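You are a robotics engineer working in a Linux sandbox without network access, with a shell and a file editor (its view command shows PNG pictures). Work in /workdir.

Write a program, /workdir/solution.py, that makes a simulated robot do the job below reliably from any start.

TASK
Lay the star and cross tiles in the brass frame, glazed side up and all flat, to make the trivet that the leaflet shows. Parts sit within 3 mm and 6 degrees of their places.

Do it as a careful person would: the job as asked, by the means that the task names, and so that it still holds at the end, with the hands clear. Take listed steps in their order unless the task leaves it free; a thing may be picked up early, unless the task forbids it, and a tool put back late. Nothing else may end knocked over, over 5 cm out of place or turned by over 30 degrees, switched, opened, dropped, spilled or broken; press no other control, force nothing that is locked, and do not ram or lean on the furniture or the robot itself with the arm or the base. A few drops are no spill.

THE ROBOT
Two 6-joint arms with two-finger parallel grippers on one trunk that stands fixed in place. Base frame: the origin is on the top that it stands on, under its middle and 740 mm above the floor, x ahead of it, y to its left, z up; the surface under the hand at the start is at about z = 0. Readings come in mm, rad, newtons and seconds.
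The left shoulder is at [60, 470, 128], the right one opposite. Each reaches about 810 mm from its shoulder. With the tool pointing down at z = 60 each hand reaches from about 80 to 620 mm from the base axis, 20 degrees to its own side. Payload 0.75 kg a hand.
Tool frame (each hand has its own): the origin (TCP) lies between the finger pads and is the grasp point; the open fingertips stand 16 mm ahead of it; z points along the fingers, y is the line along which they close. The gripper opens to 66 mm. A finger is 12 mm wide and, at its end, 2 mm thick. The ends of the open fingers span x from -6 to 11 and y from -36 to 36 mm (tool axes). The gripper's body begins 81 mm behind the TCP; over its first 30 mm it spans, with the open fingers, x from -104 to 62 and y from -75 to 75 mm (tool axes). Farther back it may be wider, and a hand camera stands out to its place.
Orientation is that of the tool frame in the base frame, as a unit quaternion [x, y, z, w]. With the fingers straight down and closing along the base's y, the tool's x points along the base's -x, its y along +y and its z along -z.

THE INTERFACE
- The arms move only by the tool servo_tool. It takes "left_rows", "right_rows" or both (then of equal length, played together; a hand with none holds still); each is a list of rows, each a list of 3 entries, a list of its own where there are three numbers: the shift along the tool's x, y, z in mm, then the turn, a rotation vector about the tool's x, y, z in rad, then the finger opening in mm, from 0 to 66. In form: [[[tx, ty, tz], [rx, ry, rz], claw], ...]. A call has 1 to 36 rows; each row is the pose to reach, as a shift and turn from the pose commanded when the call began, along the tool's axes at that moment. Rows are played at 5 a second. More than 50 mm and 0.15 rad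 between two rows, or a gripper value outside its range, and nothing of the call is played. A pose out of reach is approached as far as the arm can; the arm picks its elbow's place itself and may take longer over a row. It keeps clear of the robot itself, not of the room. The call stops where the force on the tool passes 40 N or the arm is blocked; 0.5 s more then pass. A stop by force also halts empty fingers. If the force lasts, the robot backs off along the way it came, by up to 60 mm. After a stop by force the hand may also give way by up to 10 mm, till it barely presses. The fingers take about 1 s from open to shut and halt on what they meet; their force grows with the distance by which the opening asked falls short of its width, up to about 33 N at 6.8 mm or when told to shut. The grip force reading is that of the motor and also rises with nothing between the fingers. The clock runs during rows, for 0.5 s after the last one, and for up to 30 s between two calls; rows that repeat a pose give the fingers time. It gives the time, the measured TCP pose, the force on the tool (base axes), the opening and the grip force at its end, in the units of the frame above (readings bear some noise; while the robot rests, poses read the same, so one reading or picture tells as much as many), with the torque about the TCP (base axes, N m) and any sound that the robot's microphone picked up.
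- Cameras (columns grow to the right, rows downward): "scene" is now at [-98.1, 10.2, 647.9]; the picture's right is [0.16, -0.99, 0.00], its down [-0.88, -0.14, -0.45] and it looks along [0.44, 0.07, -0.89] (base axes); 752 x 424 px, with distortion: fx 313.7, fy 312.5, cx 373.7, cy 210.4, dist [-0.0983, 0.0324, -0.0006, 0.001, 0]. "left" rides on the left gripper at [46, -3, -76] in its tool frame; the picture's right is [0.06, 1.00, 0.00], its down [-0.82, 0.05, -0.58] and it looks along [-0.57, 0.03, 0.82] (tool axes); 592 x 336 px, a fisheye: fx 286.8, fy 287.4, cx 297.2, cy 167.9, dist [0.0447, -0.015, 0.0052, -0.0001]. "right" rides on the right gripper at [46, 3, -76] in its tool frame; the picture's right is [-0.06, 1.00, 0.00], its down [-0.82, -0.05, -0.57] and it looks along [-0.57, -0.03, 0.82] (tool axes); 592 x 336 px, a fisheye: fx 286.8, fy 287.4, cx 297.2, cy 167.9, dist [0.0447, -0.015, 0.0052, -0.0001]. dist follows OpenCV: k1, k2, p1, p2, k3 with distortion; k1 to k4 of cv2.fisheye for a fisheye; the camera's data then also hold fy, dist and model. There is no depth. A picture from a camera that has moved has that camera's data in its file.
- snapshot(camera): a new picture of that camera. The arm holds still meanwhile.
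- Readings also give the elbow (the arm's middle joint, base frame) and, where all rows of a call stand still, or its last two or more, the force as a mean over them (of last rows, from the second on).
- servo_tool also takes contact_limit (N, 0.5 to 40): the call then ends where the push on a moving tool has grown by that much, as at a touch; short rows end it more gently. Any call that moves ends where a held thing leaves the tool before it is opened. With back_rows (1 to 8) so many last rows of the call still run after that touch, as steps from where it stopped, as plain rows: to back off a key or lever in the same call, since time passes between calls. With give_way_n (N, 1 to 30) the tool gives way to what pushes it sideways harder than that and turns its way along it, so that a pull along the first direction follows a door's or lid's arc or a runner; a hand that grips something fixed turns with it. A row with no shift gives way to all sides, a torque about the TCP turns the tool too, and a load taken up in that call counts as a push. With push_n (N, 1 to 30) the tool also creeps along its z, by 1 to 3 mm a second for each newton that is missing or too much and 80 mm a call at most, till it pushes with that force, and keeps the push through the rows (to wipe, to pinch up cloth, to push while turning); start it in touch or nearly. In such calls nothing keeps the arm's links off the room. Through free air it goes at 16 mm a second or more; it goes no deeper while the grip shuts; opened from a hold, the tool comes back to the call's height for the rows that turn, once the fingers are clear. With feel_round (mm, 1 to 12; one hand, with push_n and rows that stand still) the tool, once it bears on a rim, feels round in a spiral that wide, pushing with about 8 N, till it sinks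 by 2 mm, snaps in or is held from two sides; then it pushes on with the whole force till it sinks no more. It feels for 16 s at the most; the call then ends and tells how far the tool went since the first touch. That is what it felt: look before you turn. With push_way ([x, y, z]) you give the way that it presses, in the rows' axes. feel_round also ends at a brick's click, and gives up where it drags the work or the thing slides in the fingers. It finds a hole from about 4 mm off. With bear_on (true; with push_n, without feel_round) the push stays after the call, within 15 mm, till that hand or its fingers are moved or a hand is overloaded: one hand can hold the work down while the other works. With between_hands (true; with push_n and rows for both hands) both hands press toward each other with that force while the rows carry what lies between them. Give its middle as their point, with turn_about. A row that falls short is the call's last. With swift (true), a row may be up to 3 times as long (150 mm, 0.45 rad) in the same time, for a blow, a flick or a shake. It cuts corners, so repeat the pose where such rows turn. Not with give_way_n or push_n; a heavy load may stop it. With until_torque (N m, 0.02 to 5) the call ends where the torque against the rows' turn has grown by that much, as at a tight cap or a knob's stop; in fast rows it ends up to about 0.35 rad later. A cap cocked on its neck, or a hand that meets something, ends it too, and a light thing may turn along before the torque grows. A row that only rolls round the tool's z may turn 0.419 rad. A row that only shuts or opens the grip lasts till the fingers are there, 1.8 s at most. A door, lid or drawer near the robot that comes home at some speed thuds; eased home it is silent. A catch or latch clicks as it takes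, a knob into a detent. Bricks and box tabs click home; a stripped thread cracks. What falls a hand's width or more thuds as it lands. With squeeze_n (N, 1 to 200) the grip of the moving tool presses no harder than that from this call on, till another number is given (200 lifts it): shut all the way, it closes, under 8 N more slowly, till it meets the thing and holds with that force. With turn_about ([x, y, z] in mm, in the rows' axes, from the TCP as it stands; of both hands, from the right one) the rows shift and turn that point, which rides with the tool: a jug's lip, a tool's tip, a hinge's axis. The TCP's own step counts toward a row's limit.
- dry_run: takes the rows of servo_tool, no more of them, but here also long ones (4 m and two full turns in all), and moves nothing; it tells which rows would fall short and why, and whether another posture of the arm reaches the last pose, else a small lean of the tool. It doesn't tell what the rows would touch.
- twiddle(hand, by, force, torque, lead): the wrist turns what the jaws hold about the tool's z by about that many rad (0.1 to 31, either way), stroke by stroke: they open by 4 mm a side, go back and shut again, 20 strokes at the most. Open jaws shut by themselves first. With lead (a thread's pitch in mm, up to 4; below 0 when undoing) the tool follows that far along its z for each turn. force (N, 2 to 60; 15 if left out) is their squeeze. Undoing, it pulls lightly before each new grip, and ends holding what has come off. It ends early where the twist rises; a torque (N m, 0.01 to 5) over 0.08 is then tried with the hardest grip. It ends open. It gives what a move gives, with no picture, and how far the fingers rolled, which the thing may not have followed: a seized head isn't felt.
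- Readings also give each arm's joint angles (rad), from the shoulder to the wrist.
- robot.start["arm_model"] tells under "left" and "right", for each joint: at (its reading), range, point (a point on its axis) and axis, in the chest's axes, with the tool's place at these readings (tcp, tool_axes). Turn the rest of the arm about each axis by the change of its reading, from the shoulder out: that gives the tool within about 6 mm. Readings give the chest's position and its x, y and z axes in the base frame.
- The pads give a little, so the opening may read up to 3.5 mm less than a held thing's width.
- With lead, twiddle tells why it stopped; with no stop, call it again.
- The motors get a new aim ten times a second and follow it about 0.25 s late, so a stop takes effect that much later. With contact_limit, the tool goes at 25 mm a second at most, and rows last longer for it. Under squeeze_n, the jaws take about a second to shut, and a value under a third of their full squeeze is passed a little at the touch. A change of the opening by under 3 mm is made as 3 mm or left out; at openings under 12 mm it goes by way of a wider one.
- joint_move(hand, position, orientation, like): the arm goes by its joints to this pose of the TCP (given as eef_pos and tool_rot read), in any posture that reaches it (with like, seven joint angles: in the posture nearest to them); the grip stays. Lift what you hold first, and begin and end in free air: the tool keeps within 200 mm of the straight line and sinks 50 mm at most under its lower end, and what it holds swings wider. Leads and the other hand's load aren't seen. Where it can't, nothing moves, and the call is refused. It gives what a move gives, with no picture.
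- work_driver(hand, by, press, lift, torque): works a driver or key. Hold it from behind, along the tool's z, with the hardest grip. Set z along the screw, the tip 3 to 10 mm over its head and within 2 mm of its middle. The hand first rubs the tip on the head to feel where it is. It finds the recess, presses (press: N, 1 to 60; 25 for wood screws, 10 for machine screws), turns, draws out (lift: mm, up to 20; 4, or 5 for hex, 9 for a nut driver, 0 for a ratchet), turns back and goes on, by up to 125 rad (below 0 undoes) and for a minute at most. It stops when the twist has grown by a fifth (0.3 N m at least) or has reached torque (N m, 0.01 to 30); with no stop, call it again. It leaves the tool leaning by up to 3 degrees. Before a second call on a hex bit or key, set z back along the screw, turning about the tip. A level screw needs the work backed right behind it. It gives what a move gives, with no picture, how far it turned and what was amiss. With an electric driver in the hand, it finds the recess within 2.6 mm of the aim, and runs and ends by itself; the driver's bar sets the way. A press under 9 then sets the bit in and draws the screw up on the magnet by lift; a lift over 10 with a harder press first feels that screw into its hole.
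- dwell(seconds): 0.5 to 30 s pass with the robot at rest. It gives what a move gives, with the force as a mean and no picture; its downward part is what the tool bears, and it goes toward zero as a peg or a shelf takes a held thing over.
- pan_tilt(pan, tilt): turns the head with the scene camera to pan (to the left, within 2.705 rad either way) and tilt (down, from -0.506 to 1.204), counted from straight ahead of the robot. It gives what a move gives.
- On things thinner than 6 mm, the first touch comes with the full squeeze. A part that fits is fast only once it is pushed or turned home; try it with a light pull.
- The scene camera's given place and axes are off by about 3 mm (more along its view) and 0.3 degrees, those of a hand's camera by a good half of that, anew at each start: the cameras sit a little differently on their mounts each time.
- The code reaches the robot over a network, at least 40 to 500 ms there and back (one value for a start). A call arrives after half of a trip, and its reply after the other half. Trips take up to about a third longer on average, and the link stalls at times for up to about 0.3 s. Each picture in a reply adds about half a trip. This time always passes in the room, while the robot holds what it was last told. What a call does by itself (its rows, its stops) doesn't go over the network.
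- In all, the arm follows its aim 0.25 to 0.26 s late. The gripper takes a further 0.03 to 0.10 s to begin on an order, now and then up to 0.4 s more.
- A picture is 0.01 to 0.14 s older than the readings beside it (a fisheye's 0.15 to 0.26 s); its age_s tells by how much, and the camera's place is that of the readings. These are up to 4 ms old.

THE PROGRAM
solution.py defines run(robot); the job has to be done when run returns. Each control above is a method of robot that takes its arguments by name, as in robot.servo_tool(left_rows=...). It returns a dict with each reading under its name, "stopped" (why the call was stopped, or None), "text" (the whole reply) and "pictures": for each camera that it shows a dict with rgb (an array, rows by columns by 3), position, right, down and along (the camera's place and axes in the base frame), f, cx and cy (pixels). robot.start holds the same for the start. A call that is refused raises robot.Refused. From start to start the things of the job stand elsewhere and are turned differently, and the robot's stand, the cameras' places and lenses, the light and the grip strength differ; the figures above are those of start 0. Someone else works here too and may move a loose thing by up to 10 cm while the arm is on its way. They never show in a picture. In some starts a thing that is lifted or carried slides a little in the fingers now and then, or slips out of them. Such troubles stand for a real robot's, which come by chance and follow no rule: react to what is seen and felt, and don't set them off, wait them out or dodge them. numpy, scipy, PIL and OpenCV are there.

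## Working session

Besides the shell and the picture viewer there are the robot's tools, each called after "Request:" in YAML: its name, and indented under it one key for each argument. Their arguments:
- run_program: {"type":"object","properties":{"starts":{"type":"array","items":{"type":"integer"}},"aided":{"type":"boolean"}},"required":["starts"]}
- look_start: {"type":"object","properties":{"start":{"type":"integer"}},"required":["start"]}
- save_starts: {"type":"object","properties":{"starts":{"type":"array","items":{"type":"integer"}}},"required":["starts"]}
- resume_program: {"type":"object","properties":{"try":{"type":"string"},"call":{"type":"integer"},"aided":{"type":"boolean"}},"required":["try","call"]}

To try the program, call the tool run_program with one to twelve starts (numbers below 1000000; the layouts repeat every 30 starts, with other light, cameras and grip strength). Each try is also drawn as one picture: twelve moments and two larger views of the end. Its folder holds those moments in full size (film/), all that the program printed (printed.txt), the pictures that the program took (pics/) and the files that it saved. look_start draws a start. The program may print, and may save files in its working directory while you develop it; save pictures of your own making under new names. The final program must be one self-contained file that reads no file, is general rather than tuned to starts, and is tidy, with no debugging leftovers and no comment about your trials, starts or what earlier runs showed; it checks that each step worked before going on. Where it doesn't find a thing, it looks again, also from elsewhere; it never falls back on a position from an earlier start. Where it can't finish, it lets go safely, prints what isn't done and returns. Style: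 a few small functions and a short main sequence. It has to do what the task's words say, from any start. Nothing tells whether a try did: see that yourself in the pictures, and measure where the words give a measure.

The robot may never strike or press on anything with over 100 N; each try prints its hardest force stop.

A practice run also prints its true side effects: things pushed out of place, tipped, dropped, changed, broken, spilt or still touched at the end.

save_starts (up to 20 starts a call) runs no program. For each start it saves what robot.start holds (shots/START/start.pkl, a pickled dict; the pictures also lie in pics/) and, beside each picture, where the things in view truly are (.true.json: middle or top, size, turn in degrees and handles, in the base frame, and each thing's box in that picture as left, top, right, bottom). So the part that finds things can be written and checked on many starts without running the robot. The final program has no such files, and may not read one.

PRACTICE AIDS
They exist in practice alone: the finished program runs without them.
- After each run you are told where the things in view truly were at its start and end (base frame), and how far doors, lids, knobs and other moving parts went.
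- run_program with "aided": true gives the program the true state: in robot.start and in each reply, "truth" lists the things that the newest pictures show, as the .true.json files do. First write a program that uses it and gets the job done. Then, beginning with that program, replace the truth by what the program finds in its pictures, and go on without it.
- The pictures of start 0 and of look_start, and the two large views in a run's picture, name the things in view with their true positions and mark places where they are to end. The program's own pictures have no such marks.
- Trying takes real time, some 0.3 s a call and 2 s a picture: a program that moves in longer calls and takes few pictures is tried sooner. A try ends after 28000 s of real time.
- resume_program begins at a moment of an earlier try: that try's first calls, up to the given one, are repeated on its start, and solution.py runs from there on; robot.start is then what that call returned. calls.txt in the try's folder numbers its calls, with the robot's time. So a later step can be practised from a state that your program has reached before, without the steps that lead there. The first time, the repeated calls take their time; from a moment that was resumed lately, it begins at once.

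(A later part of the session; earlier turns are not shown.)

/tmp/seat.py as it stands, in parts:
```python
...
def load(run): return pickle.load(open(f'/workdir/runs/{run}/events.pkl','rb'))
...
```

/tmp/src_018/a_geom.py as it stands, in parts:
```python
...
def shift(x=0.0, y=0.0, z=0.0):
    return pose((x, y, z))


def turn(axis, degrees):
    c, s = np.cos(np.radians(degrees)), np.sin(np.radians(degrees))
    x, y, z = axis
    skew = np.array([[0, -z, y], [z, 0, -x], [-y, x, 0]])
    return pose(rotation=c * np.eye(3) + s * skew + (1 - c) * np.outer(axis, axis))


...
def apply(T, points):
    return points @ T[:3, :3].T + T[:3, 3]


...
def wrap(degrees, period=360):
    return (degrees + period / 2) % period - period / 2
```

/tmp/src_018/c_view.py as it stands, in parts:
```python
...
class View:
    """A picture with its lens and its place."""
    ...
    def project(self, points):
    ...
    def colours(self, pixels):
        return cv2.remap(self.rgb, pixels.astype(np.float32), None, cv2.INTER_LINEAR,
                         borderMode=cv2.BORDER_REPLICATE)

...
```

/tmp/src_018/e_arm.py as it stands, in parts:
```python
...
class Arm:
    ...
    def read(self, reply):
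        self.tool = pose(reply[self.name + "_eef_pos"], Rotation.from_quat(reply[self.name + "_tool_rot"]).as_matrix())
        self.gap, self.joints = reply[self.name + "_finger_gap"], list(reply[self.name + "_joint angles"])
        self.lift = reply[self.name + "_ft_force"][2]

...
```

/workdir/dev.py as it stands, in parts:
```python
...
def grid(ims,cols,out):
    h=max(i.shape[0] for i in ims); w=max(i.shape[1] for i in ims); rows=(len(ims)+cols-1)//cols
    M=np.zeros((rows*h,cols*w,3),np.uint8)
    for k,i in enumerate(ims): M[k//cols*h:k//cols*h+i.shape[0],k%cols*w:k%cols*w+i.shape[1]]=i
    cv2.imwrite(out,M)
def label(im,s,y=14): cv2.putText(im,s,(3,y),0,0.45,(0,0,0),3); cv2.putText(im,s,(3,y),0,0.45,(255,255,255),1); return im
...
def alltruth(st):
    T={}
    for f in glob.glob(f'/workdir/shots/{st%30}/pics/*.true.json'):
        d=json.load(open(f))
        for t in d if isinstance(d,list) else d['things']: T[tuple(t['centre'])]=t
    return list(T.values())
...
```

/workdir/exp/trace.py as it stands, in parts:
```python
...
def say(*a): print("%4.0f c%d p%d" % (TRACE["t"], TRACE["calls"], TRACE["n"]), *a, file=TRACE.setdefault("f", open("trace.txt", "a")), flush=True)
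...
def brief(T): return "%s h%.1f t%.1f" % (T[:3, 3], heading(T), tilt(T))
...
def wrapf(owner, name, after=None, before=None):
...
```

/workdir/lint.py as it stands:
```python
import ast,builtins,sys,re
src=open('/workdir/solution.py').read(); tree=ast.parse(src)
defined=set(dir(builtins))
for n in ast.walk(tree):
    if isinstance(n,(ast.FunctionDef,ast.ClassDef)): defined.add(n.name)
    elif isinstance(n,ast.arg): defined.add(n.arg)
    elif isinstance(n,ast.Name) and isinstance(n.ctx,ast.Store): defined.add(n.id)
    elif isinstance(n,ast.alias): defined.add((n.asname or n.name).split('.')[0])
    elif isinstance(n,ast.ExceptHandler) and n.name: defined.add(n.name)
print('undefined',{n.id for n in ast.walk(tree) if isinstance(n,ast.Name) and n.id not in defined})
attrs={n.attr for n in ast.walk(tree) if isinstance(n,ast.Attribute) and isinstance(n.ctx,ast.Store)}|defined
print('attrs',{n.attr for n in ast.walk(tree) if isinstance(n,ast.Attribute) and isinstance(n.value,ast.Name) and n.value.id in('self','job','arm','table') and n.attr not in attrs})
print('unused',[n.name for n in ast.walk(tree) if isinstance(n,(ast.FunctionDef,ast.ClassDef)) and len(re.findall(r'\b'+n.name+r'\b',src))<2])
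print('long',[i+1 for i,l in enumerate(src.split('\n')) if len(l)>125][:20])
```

```bash
cd /workdir && cat exp/trace.py build.py dev.py exp/sub.py; ls exp runs | head -120
```

```text
# ---- development only
import pickle, time, traceback
np.set_printoptions(precision=1, suppress=True, linewidth=200)
TRACE = dict(n=0, t=0.0, calls=0, truth=None, events=[])
def say(*a): print("%4.0f c%d p%d" % (TRACE["t"], TRACE["calls"], TRACE["n"]), *a, file=TRACE.setdefault("f", open("trace.txt", "a")), flush=True)
CAP = 2300
class TimeUp(Exception): pass
class Spy:
    def __init__(self, robot): self.r = robot; self.start = robot.start; self.Refused = robot.Refused
    def __getattr__(self, name):
        def call(**k):
            if TRACE["t"] > CAP: raise TimeUp()
            r = getattr(self.r, name)(**k); TRACE["calls"] += 1
            TRACE["t"] = r.get("time_s", TRACE["t"]); TRACE["last"] = r if "time_s" in r else TRACE.get("last")
            if name == "snapshot": TRACE["n"] += 1; TRACE["truth"] = r.get("truth")
            if r.get("stopped"): say("STOPPED", r["stopped"])
            return r
        return call
def brief(T): return "%s h%.1f t%.1f" % (T[:3, 3], heading(T), tilt(T))
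def six(T): return "%s %s" % (T[:3, 3], np.degrees(rotvec(T)))
def wrapf(owner, name, after=None, before=None):
    old = owner[name] if isinstance(owner, dict) else getattr(owner, name)
    def new(*a, **k):
        pre = before(*a, **k) if before else None
        t = time.process_time(); r = old(*a, **k)
        if after: after(r, pre, time.process_time() - t, *a, **k)
        return r
    if isinstance(owner, dict): owner[name] = new
    else: setattr(owner, name, new)
def shape_name(s): return getattr(s, "name", None) or next((k.name + " face" for k in TILES if k.face is s), "frame")
def on_reloc(r, pre, dt, view, shape, T, span, *a, **k):
    say("  reloc", shape_name(shape), "share %.2f len %d" % (r[1], support(view, shape, r[0])[1]), "moved", r[0][:3, 3] - T[:3, 3], np.degrees(rotvec(r[0] @ inv(T))), "%.1fs" % dt)
    TRACE["events"].append(dict(kind="reloc", n=TRACE["n"], shape=shape_name(shape), T0=T, T=r[0], share=r[1], place=view.place, clear=np.packbits(view.clear), truth=TRACE["truth"], trivet=TRACE.get("trivet")))
def on_recog(r, pre, dt, views, *a, **k):
    say("  recog", len(views), TRACE["spot"], r[0] and (r[0].kind.name, r[0].middle(), round(tilt(r[0].pose))), "share %.2f %.1fs" % (r[1], dt))
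    if r[0]: TRACE["events"].append(dict(kind="recog", n=TRACE["n"], shape=r[0].kind.name, T=r[0].pose, share=r[1], place=views[-1].place, clear=np.packbits(views[-1].clear), truth=TRACE["truth"]))
def on_glide(r, pre, dt, arm, T):
    say("  glide", arm.name[0], "%.0f" % distance(pre, T), "to", tip(T), "err", tip(arm.tool) - tip(T), np.degrees(rotvec(arm.tool @ inv(T))), "F", np.array(TRACE["last"][arm.name + "_ft_force"]))
    TRACE["events"].append(dict(kind="glide", n=TRACE["n"], arm=arm.name, start=pre, T=T, tool=arm.tool, aim=arm.aim))
wrapf(globals(), "relocate", on_reloc)
wrapf(globals(), "recognise", on_recog)
wrapf(Target, "miss", lambda r, p, dt, t: say("  miss", np.array(r), "release", TRACE.get("release"), "drift", 100 * t.drift / t.sunk))
wrapf(globals(), "trivet", None, lambda v, f, laid, trusted: TRACE.update(trivet=[[(q.kind.name, q.pose) for q in L] for L in (laid, trusted)]))
wrapf(Eyes, "identify", None, lambda j, spot, side: TRACE.update(spot=spot))
wrapf(Eyes, "check", None, lambda j, p: say("CHECK", j.places.index(p)))
wrapf(Eyes, "adopt", lambda r, p, dt, j, a, q: say("ADOPT", q not in j.loose))
wrapf(Arm, "glide", on_glide, lambda arm, T: arm.tool)
wrapf(Arm, "grip", lambda r, p, dt, arm, o: say("  grip", o, "gap", arm.gap, "force", TRACE["last"][arm.name + "_grasp_force"]))
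wrapf(Eyes, "survey", lambda r, p, dt, j: say("SURVEY frame", brief(j.frame), "leaflet", brief(j.table.leaflet), "loose", len(j.loose), "%.1fs" % dt))
wrapf(Job, "take", None, lambda j, g: say("TAKE", g.arm.name, g.piece.kind.name, g.piece.middle(), "tilt %.0f" % tilt(g.piece.pose), "lean %.0f" % (180 - tilt(g.tool)), "w", g.width, "open", g.opening, "cost %.1f" % g.cost))
wrapf(Job, "lay", None, lambda j, g, p: say("LAY", j.places.index(p), "held off", six(g.tool @ g.arm.held.pose)))
wrapf(Job, "set_down", None, lambda j, arm, T: say("SET DOWN", tip(T), "lean %.0f" % (180 - tilt(T)), "tile tilt %.0f" % tilt(T @ arm.held.pose)))
wrapf(Job, "topple", None, lambda *a: say("TOPPLE"))
wrapf(Job, "nudge", None, lambda j, p: say("NUDGE", j.places.index(p), six(j.offset(p))))
wrapf(Job, "release_height", lambda r, *a: TRACE.update(release=r))
wrapf(Job, "free_spot", lambda r, p, dt, *a: say("  free spot %.1f %.1fs" % (r[0], dt)))
wrapf(Eyes, "see_laid", lambda r, p, dt, j, arm, view, place: say("  seat", j.places.index(place), r, six(j.offset(place))))
wrapf(Arm, "push", lambda r, p, dt, arm, by: say("  push", by, "moved", tip(arm.tool) - p, "F", np.array(TRACE["last"][arm.name + "_ft_force"])), lambda arm, by: tip(arm.tool))
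wrapf(Job, "undone", lambda r, p, dt, j: say("FINAL", " ".join("%.1f" % np.linalg.norm(j.offset(q)[:3, 3]) for q in j.places if q in j.laid)))
_init = Setback.__init__
Setback.__init__ = lambda self, text: (say("SETBACK", text), Exception.__init__(self, text))[1]
_run = run
def run(robot):
    try:
        _run(Spy(robot))
    except TimeUp:
        say("TIME UP"); print("TIME UP")
    except Exception:
        say(traceback.format_exc()); raise
    finally:
        pickle.dump(TRACE["events"], open("events.pkl", "wb"))
import sys,glob
# usage: build.py [extra files appended]   -> solution.py
parts=sorted(glob.glob('/workdir/src/[a-y]_*.py'))+sys.argv[1:]
open('/workdir/solution.py','w').write(''.join(open(p).read() for p in parts))
print(len(open('/workdir/solution.py').readlines()),'lines')
import pickle,sys,glob,os,time
for f in sorted(glob.glob('/workdir/src/[a-y]_*.py')): exec(compile(open(f).read(),f,'exec'))
np.set_printoptions(precision=2,suppress=True,linewidth=200)
def rd(h,r): return pose(r[h+'_eef_pos'],Rotation.from_quat(r[h+'_tool_rot']).as_matrix())
def campose(p):
    return pose(p['position'],Rotation.from_matrix(np.array([p['right'],p['down'],p['along']]).T).as_matrix())
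def snaps(path):
    D=pickle.load(open(path,'rb'));S=[];last={}
    for e in D['log']:
        if e['kind']!='snap': last[e['hand']]=e; continue
        p=list(e['r']['pictures'].values())[0]; h=e['hand']
        if h!='scene': S.append(dict(h=h,pic=p,r=last[h]['r'],cmd=last[h]['cmd'],gap=last[h]['r'][h+'_finger_gap'],tile=e.get('tile')))
    return S,D['truth']
def overlay(view,items,centre=None,half=110,z=3,clear=False):
    im=np.clip(view.rgb[:,:,::-1],0,255).astype(np.uint8).copy()
    if clear: im[view.clear==0]=im[view.clear==0]//2+np.array([60,0,60],np.uint8)
    if centre is None: x0=y0=0; sub=im
    else:
        x0,y0=int(centre[0])-half,int(centre[1])-half
        sub=cv2.copyMakeBorder(im,600,600,600,600,cv2.BORDER_CONSTANT)[y0+600:y0+600+2*half,x0+600:x0+600+2*half]
    sub=cv2.resize(sub,None,fx=z,fy=z,interpolation=cv2.INTER_CUBIC)
    for sh,T in items:
        o=Outline(view,sh,T)
        if len(o.edges)<1: continue
        off,cl=o.search(view,2)
        for p,f,c in zip(o.pixels,off,cl):
            u=((p-(x0,y0)+.5)*z-.5)*16
            cv2.circle(sub,(int(u[0]),int(u[1])),12,(0,255,0) if c>.3 and abs(f)<.8 else (0,0,255),-1,cv2.LINE_AA,4)
    return sub
def grid(ims,cols,out):
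    h=max(i.shape[0] for i in ims); w=max(i.shape[1] for i in ims); rows=(len(ims)+cols-1)//cols
    M=np.zeros((rows*h,cols*w,3),np.uint8)
    for k,i in enumerate(ims): M[k//cols*h:k//cols*h+i.shape[0],k%cols*w:k%cols*w+i.shape[1]]=i
    cv2.imwrite(out,M)
def label(im,s,y=14): cv2.putText(im,s,(3,y),0,0.45,(0,0,0),3); cv2.putText(im,s,(3,y),0,0.45,(255,255,255),1); return im
KIND={'black corner tile':CORNER,'teal edge tile':EDGE,'blue star tile':BLUE_STAR,'white star tile':WHITE_STAR,'yellow cross tile':CROSS}
def truepose(t):
    sh=KIND[t['name']]; mid=(sh.outline.max(0)+sh.outline.min(0))/2
    return pose(t['centre'])@turn(Z,t['yaw'])@shift(-mid[0],-mid[1])
MOUNT0={'left':twist([46.44,-2.85,-76.19,-.48988,-.46076,1.45911]),'right':twist([46.55,2.84,-76.15,-.46799,-.49781,1.57491])}
def rays(view,px):
    u=cv2.fisheye.undistortPoints(np.array(px,float).reshape(-1,1,2),np.array([[view.focal[0],0,view.centre[0]],[0,view.focal[1],view.centre[1]],[0,0,1]]),np.array(view.dist)).reshape(-1,2)
    return unit(np.c_[u,np.ones(len(u))])@view.place[:3,:3].T
def mount_of(st,h,pic=None):
    pic=pic or pickle.load(open(f'/workdir/shots/{st}/start.pkl','rb'))['pictures'][h]
    return inv(fit(View(pic,MOUNT0[h]),Fingers(66),np.eye(4),(16,12,8,5,3,2,2),slack=(2,2,2,.002,.002,.002)))@MOUNT0[h]
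def views(path,st):
    S,truth=snaps(path);M={h:mount_of(st,h) for h in('left','right')}
    for s in S:
        tool=campose(s['pic'])@inv(MOUNT0[s['h']]);v=View(s['pic'],tool@M[s['h']])
        v=covered(v,[apply(tool,p) for p in Fingers(s['gap']).hulls],3);s['v']=v;s['tool']=tool
    return S,truth
import json
def alltruth(st):
    T={}
    for f in glob.glob(f'/workdir/shots/{st%30}/pics/*.true.json'):
        d=json.load(open(f))
        for t in d if isinstance(d,list) else d['things']: T[tuple(t['centre'])]=t
    return list(T.values())
def events(run): return pickle.load(open(f'/workdir/runs/{run}/events.pkl','rb'))
SHAPES={**{k.name:k for k in TILES},**{k.name+' face':k.face for k in TILES},'frame':Shape(FRAME,(8,5,3))}
def picture(run,n):
    f=sorted(glob.glob(f'/workdir/runs/{run}/pics/*.png'),key=lambda p:int(os.path.basename(p).split('_')[0]))
    f=[p for p in f if not os.path.basename(p).startswith('000')][n-1]
    d=json.load(open(f[:-4]+'.json')); d['rgb']=cv2.imread(f)[:,:,::-1]; return d
def eview(run,e):
    v=View(picture(run,e['n']),e['place']); v.clear=np.unpackbits(e['clear']).reshape(v.clear.shape); return v
def show(run,e,T=None,half=70,z=3):
    v=eview(run,e); T=e['T'] if T is None else T; sh=eshape(v,e); fr=e['shape']=='frame'
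    im=overlay(v,[(sh,T)],None if fr else v.project(T[:3,3]),half,1 if fr else z,True)
    return label(im,'p%d %s %.2f'%(e['n'],e['shape'],support(v,sh,T)[0]))
import re
def handview(run,n,M={}):
    p=picture(run,n); f=sorted(glob.glob(f'/workdir/runs/{run}/pics/*.png'),key=lambda p:int(os.path.basename(p).split('_')[0]))
    h=[x for x in f if not os.path.basename(x).startswith('000')][n-1].split('_')[-1][:-4]
    if (run,h) not in M:
        d=json.load(open(f'/workdir/runs/{run}/pics/000_{h}.json')); d['rgb']=cv2.imread(f'/workdir/runs/{run}/pics/000_{h}.png')[:,:,::-1]; M[run,h]=mount_of(0,h,d)
    tool=campose(p)@inv(MOUNT0[h])
    return covered(View(p,tool@M[run,h]),[apply(tool,q) for q in Fingers(66).hulls],3)
def episodes(run):
    out=[]
    for l in open(f'/workdir/runs/{run}/trace.txt'):
        m=re.match(r'\s*(\d+) c\d+ p(\d+)\s+recog (\d) \[([^\]]*)\] (.*) share (\S+)',l)
        if m:
            if m[3]=='1': out.append(dict(run=run,spot=np.array(m[4].split(),float),n=[],res=[],t=int(m[1])))
            out[-1]['n'].append(int(m[2])); out[-1]['res'].append((m[5],float(m[6])))
    return out
def eshape(v,e):
    if e['shape']=='frame' and e.get('trivet'): return trivet(v,e['T0'],*[[Piece(SHAPES[k],T) for k,T in L] for L in e['trivet']])
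    return SHAPES[e['shape']]
def sub(path,a,b):
    path='/workdir/src/'+path; s=open(path).read(); assert s.count(a)==1,(path,a,s.count(a)); open(path,'w').write(s.replace(a,b))
def between(path,a,b,new):
    path='/workdir/src/'+path; s=open(path).read(); i=s.index(a); j=s.index(b,i) if b else len(s); open(path,'w').write(s[:i]+new+s[j:])
exp:
ep.pkl
first.py
motion.py
multi.pkl
multi_res.pkl
runup.py
selfclear.py
selfclear2.py
stairs.py
stroke.py
sub.py
trace.py

runs:
002_start1
004_start0
005_start0
006_start0
006_start23
007_start1
007_start11
007_start15
007_start19
007_start22
007_start26
007_start29
007_start3
007_start7
007_start8
008_start0
008_start23
008_start34
009_start23
010_start23
010_start41
011_start0
011_start23
011_start4
012_start1
012_start22
012_start23
012_start26
012_start3
012_start4
013_start26
014_start11
014_start13
014_start15
014_start19
014_start2
014_start22
014_start26
014_start29
014_start4
014_start6
014_start7
014_start8
015_start29
016_start29
017_start19
017_start20
017_start5
018_start11
018_start12
018_start13
018_start19
018_start22
018_start26
018_start27
018_start29
018_start49
018_start5
018_start6
018_start7
019_start12
```

```bash
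cd /workdir && python3 - <<'E'
s=open('exp/trace.py').read()
s=s.replace('say("ADOPT", q not in j.loose)','say("ADOPT", r, "strays", len(j.strays))')
s=s.replace('wrapf(Job, "topple"','wrapf(Job, "pick_off", None, lambda j: say("PICK OFF", [(q.kind.name, brief(q.pose)) for q in j.strays]))\nwrapf(Job, "topple"')
open('exp/trace.py','w').write(s)
E
python3 build.py exp/trace.py; python3 lint.py; ls shots/9 shots/9/pics; cat shots/9/pics/*scene.true.json | head -c 2500
```

```text
1597 lines
undefined set()
attrs set()
unused ['__getattr__']
long [726, 1530, 1557, 1558, 1560, 1561, 1563, 1567, 1568, 1573, 1574, 1575, 1577, 1584, 1585]
shots/9:
pics
start.pkl

shots/9/pics:
000_left.json
000_left.png
000_left.true.json
000_right.json
000_right.png
000_right.true.json
000_scene.json
000_scene.png
000_scene.true.json
{"time_s": 0.0, "things": [{"name": "brass trivet frame", "centre": [257.0, -12.0, 10.0], "size": [160.0, 160.0, 19.0], "yaw": 101.0, "tilt": 0, "foot_top_z": [0.0, 19.0], "box": [363, 182, 452, 259]}, {"name": "black corner tile", "centre": [409.0, 399.0, 7.0], "size": [31.0, 31.0, 14.0], "yaw": -6.0, "tilt": 0, "foot_top_z": [0.0, 14.0], "box": [224, 138, 243, 150]}, {"name": "teal edge tile", "centre": [373.0, 284.0, 16.0], "size": [64.0, 32.0, 14.0], "yaw": 162.0, "tilt": 0, "foot_top_z": [9.0, 23.0], "box": [262, 144, 283, 167]}, {"name": "blue star tile", "centre": [180.0, 356.0, 16.0], "size": [65.0, 65.0, 14.0], "yaw": -78.0, "tilt": 0, "foot_top_z": [9.0, 23.0], "box": [201, 215, 234, 245]}, {"name": "black corner tile", "centre": [166.0, -158.0, 11.0], "size": [31.0, 31.0, 14.0], "yaw": 92.0, "tilt": 21, "foot_top_z": [-1.0, 23.0], "box": [470, 260, 487, 278]}, {"name": "teal edge tile", "centre": [365.0, -242.0, 16.0], "size": [64.0, 32.0, 14.0], "yaw":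 68.0, "tilt": 0, "foot_top_z": [9.0, 23.0], "box": [505, 173, 534, 192]}, {"name": "white star tile", "centre": [225.0, 253.0, 16.0], "size": [65.0, 65.0, 14.0], "yaw": -84.0, "tilt": 0, "foot_top_z": [9.0, 23.0], "box": [257, 202, 289, 232]}, {"name": "black corner tile", "centre": [265.0, 318.0, 16.0], "size": [31.0, 31.0, 14.0], "yaw": -2.0, "tilt": 0, "foot_top_z": [9.0, 23.0], "box": [238, 190, 257, 205]}, {"name": "teal edge tile", "centre": [304.0, 151.0, 16.0], "size": [64.0, 32.0, 14.0], "yaw": -104.0, "tilt": 0, "foot_top_z": [9.0, 23.0], "box": [312, 182, 340, 201]}, {"name": "blue star tile", "centre": [378.0, -430.0, 13.0], "size": [65.0, 65.0, 14.0], "yaw": -108.0, "tilt": 12, "foot_top_z": [-3.0, 29.0], "box": [587, 177, 615, 204]}, {"name": "black corner tile", "centre": [341.0, -167.0, 16.0], "size": [31.0, 31.0, 14.0], "yaw": 131.0, "tilt": 0, "foot_top_z": [9.0, 23.0], "box": [471, 180, 493, 194]}, {"name": "teal edge tile", "centre": [263.0, -184.0, 16.0], "size": [64.0, 32.0, 14.0], "yaw": -58.0, "tilt": 0, "foot_top_z": [9.0, 23.0], "box": [482, 216, 510, 237]}, {"name": "white star tile", "centre": [179.0, -234.0, 15.0], "size": [65.0, 65.0, 14.0], "yaw": 4.0, "tilt": 16, "foot_top_z": [-1.0, 31.0], "box": [501, 249, 536, 284]}, {"name": "yellow cross tile", "centre": [306.0, 400.0, 14.0], "size": [65.0, 65.0, 14.0], "yaw": -172.0, "tilt": 14, "foot_top_z": [-2.0, 30.0], "box": [204, 164, 232, 190]}, {"name": "brown felt board", "centre": [277.0, 253.0, 5.0], "size": [280.0
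```

Request:
look_start:
  start: 9

```text
time_s: 0.0
left_eef_pos: [321.5, 144.7, 214.5]
left_tool_rot: [0.003, 1.0, 0.006, -0.003]
left_ft_force: [-0.9, -0.6, 0.3]
left_wrist_torque: [-0.05, 0.03, -0.01]
left_finger_gap: 66.0
left_grasp_force: 0.0
left_joint angles: [0.895, 0.209, 0.0, 1.344, -0.002, 1.602, 0.888]
left_elbow: [134.9, 376.1, 409.0]
right_eef_pos: [376.9, -178.0, 214.9]
right_tool_rot: [-0.003, 1.0, -0.005, -0.004]
right_ft_force: [0.1, -0.1, 0.0]
right_wrist_torque: [0.05, 0.03, 0.02]
right_finger_gap: 66.0
right_grasp_force: 0.1
right_joint angles: [0.745, 0.258, 0.0, 1.274, -0.002, 1.625, 0.74]
right_elbow: [158.1, -379.0, 403.0]
chest position: [-0.1, -0.0, 128.0]
chest axes: [[1.0, 0.0, 0.0], [0.0, 1.0, 0.0], [0.0, 0.0, 1.0]]
head pan, tilt: [0.129, 1.052]
pictures: runs/020_start9/pics/000_scene.png, runs/020_start9/pics/000_right.png, runs/020_start9/pics/000_left.png
```

View /workdir/runs/020_start9/pics/000_scene.png

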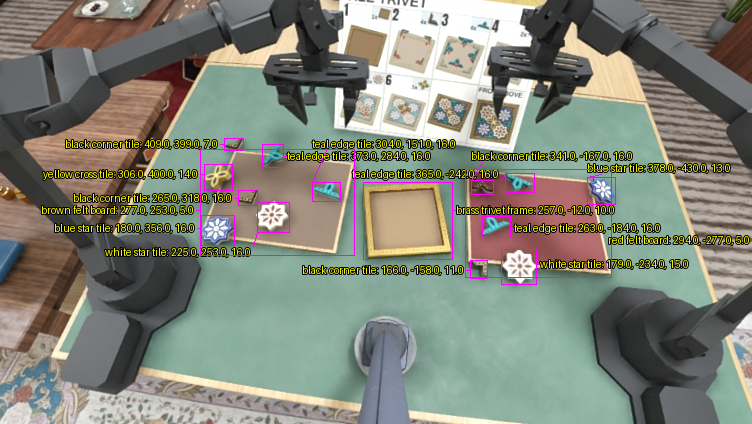

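```bash
cd /workdir && export OMP_NUM_THREADS=1 OPENBLAS_NUM_THREADS=1 && cat > /tmp/lf.py <<'E'
exec(open('/workdir/dev.py').read())
ims=[]
for st in range(30):
    if st in (12,27): continue
    d=pickle.load(open(f'shots/{st}/start.pkl','rb')); v=View(d['pictures']['scene'])
    T=[t for t in alltruth(st) if 'leaf' in t['name'] or 'easel' in t['name']]
    t=T[0]
    if st==0: print(t)
    c=np.array(t['centre']); yaw=wrap(t['yaw'],90)
    F=shift(c[0],c[1])@turn(Z,yaw)
    # sheet: foot at -88, top (z265) at +60
    a=np.linspace(0.0,0.55,150)[::-1]; b=np.linspace(-20,-215,195)
    P=np.array([[(-88+148*s,y,265*s) for y in b] for s in a])
    im=v.colours(v.project(apply(F,P)))[:,:,::-1].clip(0,255).astype(np.uint8).copy()
    ims.append(label(im,str(st)))
grid(ims,7,'v/leaflets.png')
E
python3 /tmp/lf.py
```

```text
{'name': 'trivet leaflet', 'centre': [571.0, 0.0, 133.0], 'size': [420.0, 193.0, 265.0], 'yaw': -89.0, 'tilt': 0, 'foot_top_z': [0.0, 265.0], 'box': [65, 141, 447, 369]}Traceback (most recent call last):
  File "/tmp/lf.py", line 7, in <module>
    t=T[0]
      ~^^^
IndexError: list index out of range
```

```bash
cd /workdir && export OMP_NUM_THREADS=1 OPENBLAS_NUM_THREADS=1 && sed -i "s/    t=T\[0\]/    if not T: print('none',st); continue\n    t=T[0]/" /tmp/lf.py && python3 /tmp/lf.py
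```

```text
{'name': 'trivet leaflet', 'centre': [571.0, 0.0, 133.0], 'size': [420.0, 193.0, 265.0], 'yaw': -89.0, 'tilt': 0, 'foot_top_z': [0.0, 265.0], 'box': [65, 141, 447, 369]}
none 1
none 4
none 7
none 8
none 9
none 10
none 11
none 13
none 14
none 17
none 18
none 23
none 24
none 26
none 28
none 29
```

```bash
cd /workdir && export OMP_NUM_THREADS=1 OPENBLAS_NUM_THREADS=1 && cat > /tmp/lf.py <<'E'
exec(open('/workdir/dev.py').read())
ims=[]
for st in range(30):
    if st in (12,27): continue
    d=pickle.load(open(f'shots/{st}/start.pkl','rb')); v=View(d['pictures']['scene'])
    fr=[t for t in alltruth(st) if 'frame' in t['name']][0]
    p=v.project(np.array([fr['centre'][0]+290,fr['centre'][1]-60,60.]))
    im=cv2.copyMakeBorder(v.rgb[:,:,::-1].astype(np.uint8),200,200,200,200,0)
    x,y=int(p[0])+200,int(p[1])+200
    ims.append(label(cv2.resize(im[y-40:y+50,x-50:x+90],None,fx=1.6,fy=1.6,interpolation=cv2.INTER_CUBIC),str(st)))
grid(ims,6,'v/leaflets.png')
E
python3 /tmp/lf.py
```

```text
(no output)
```

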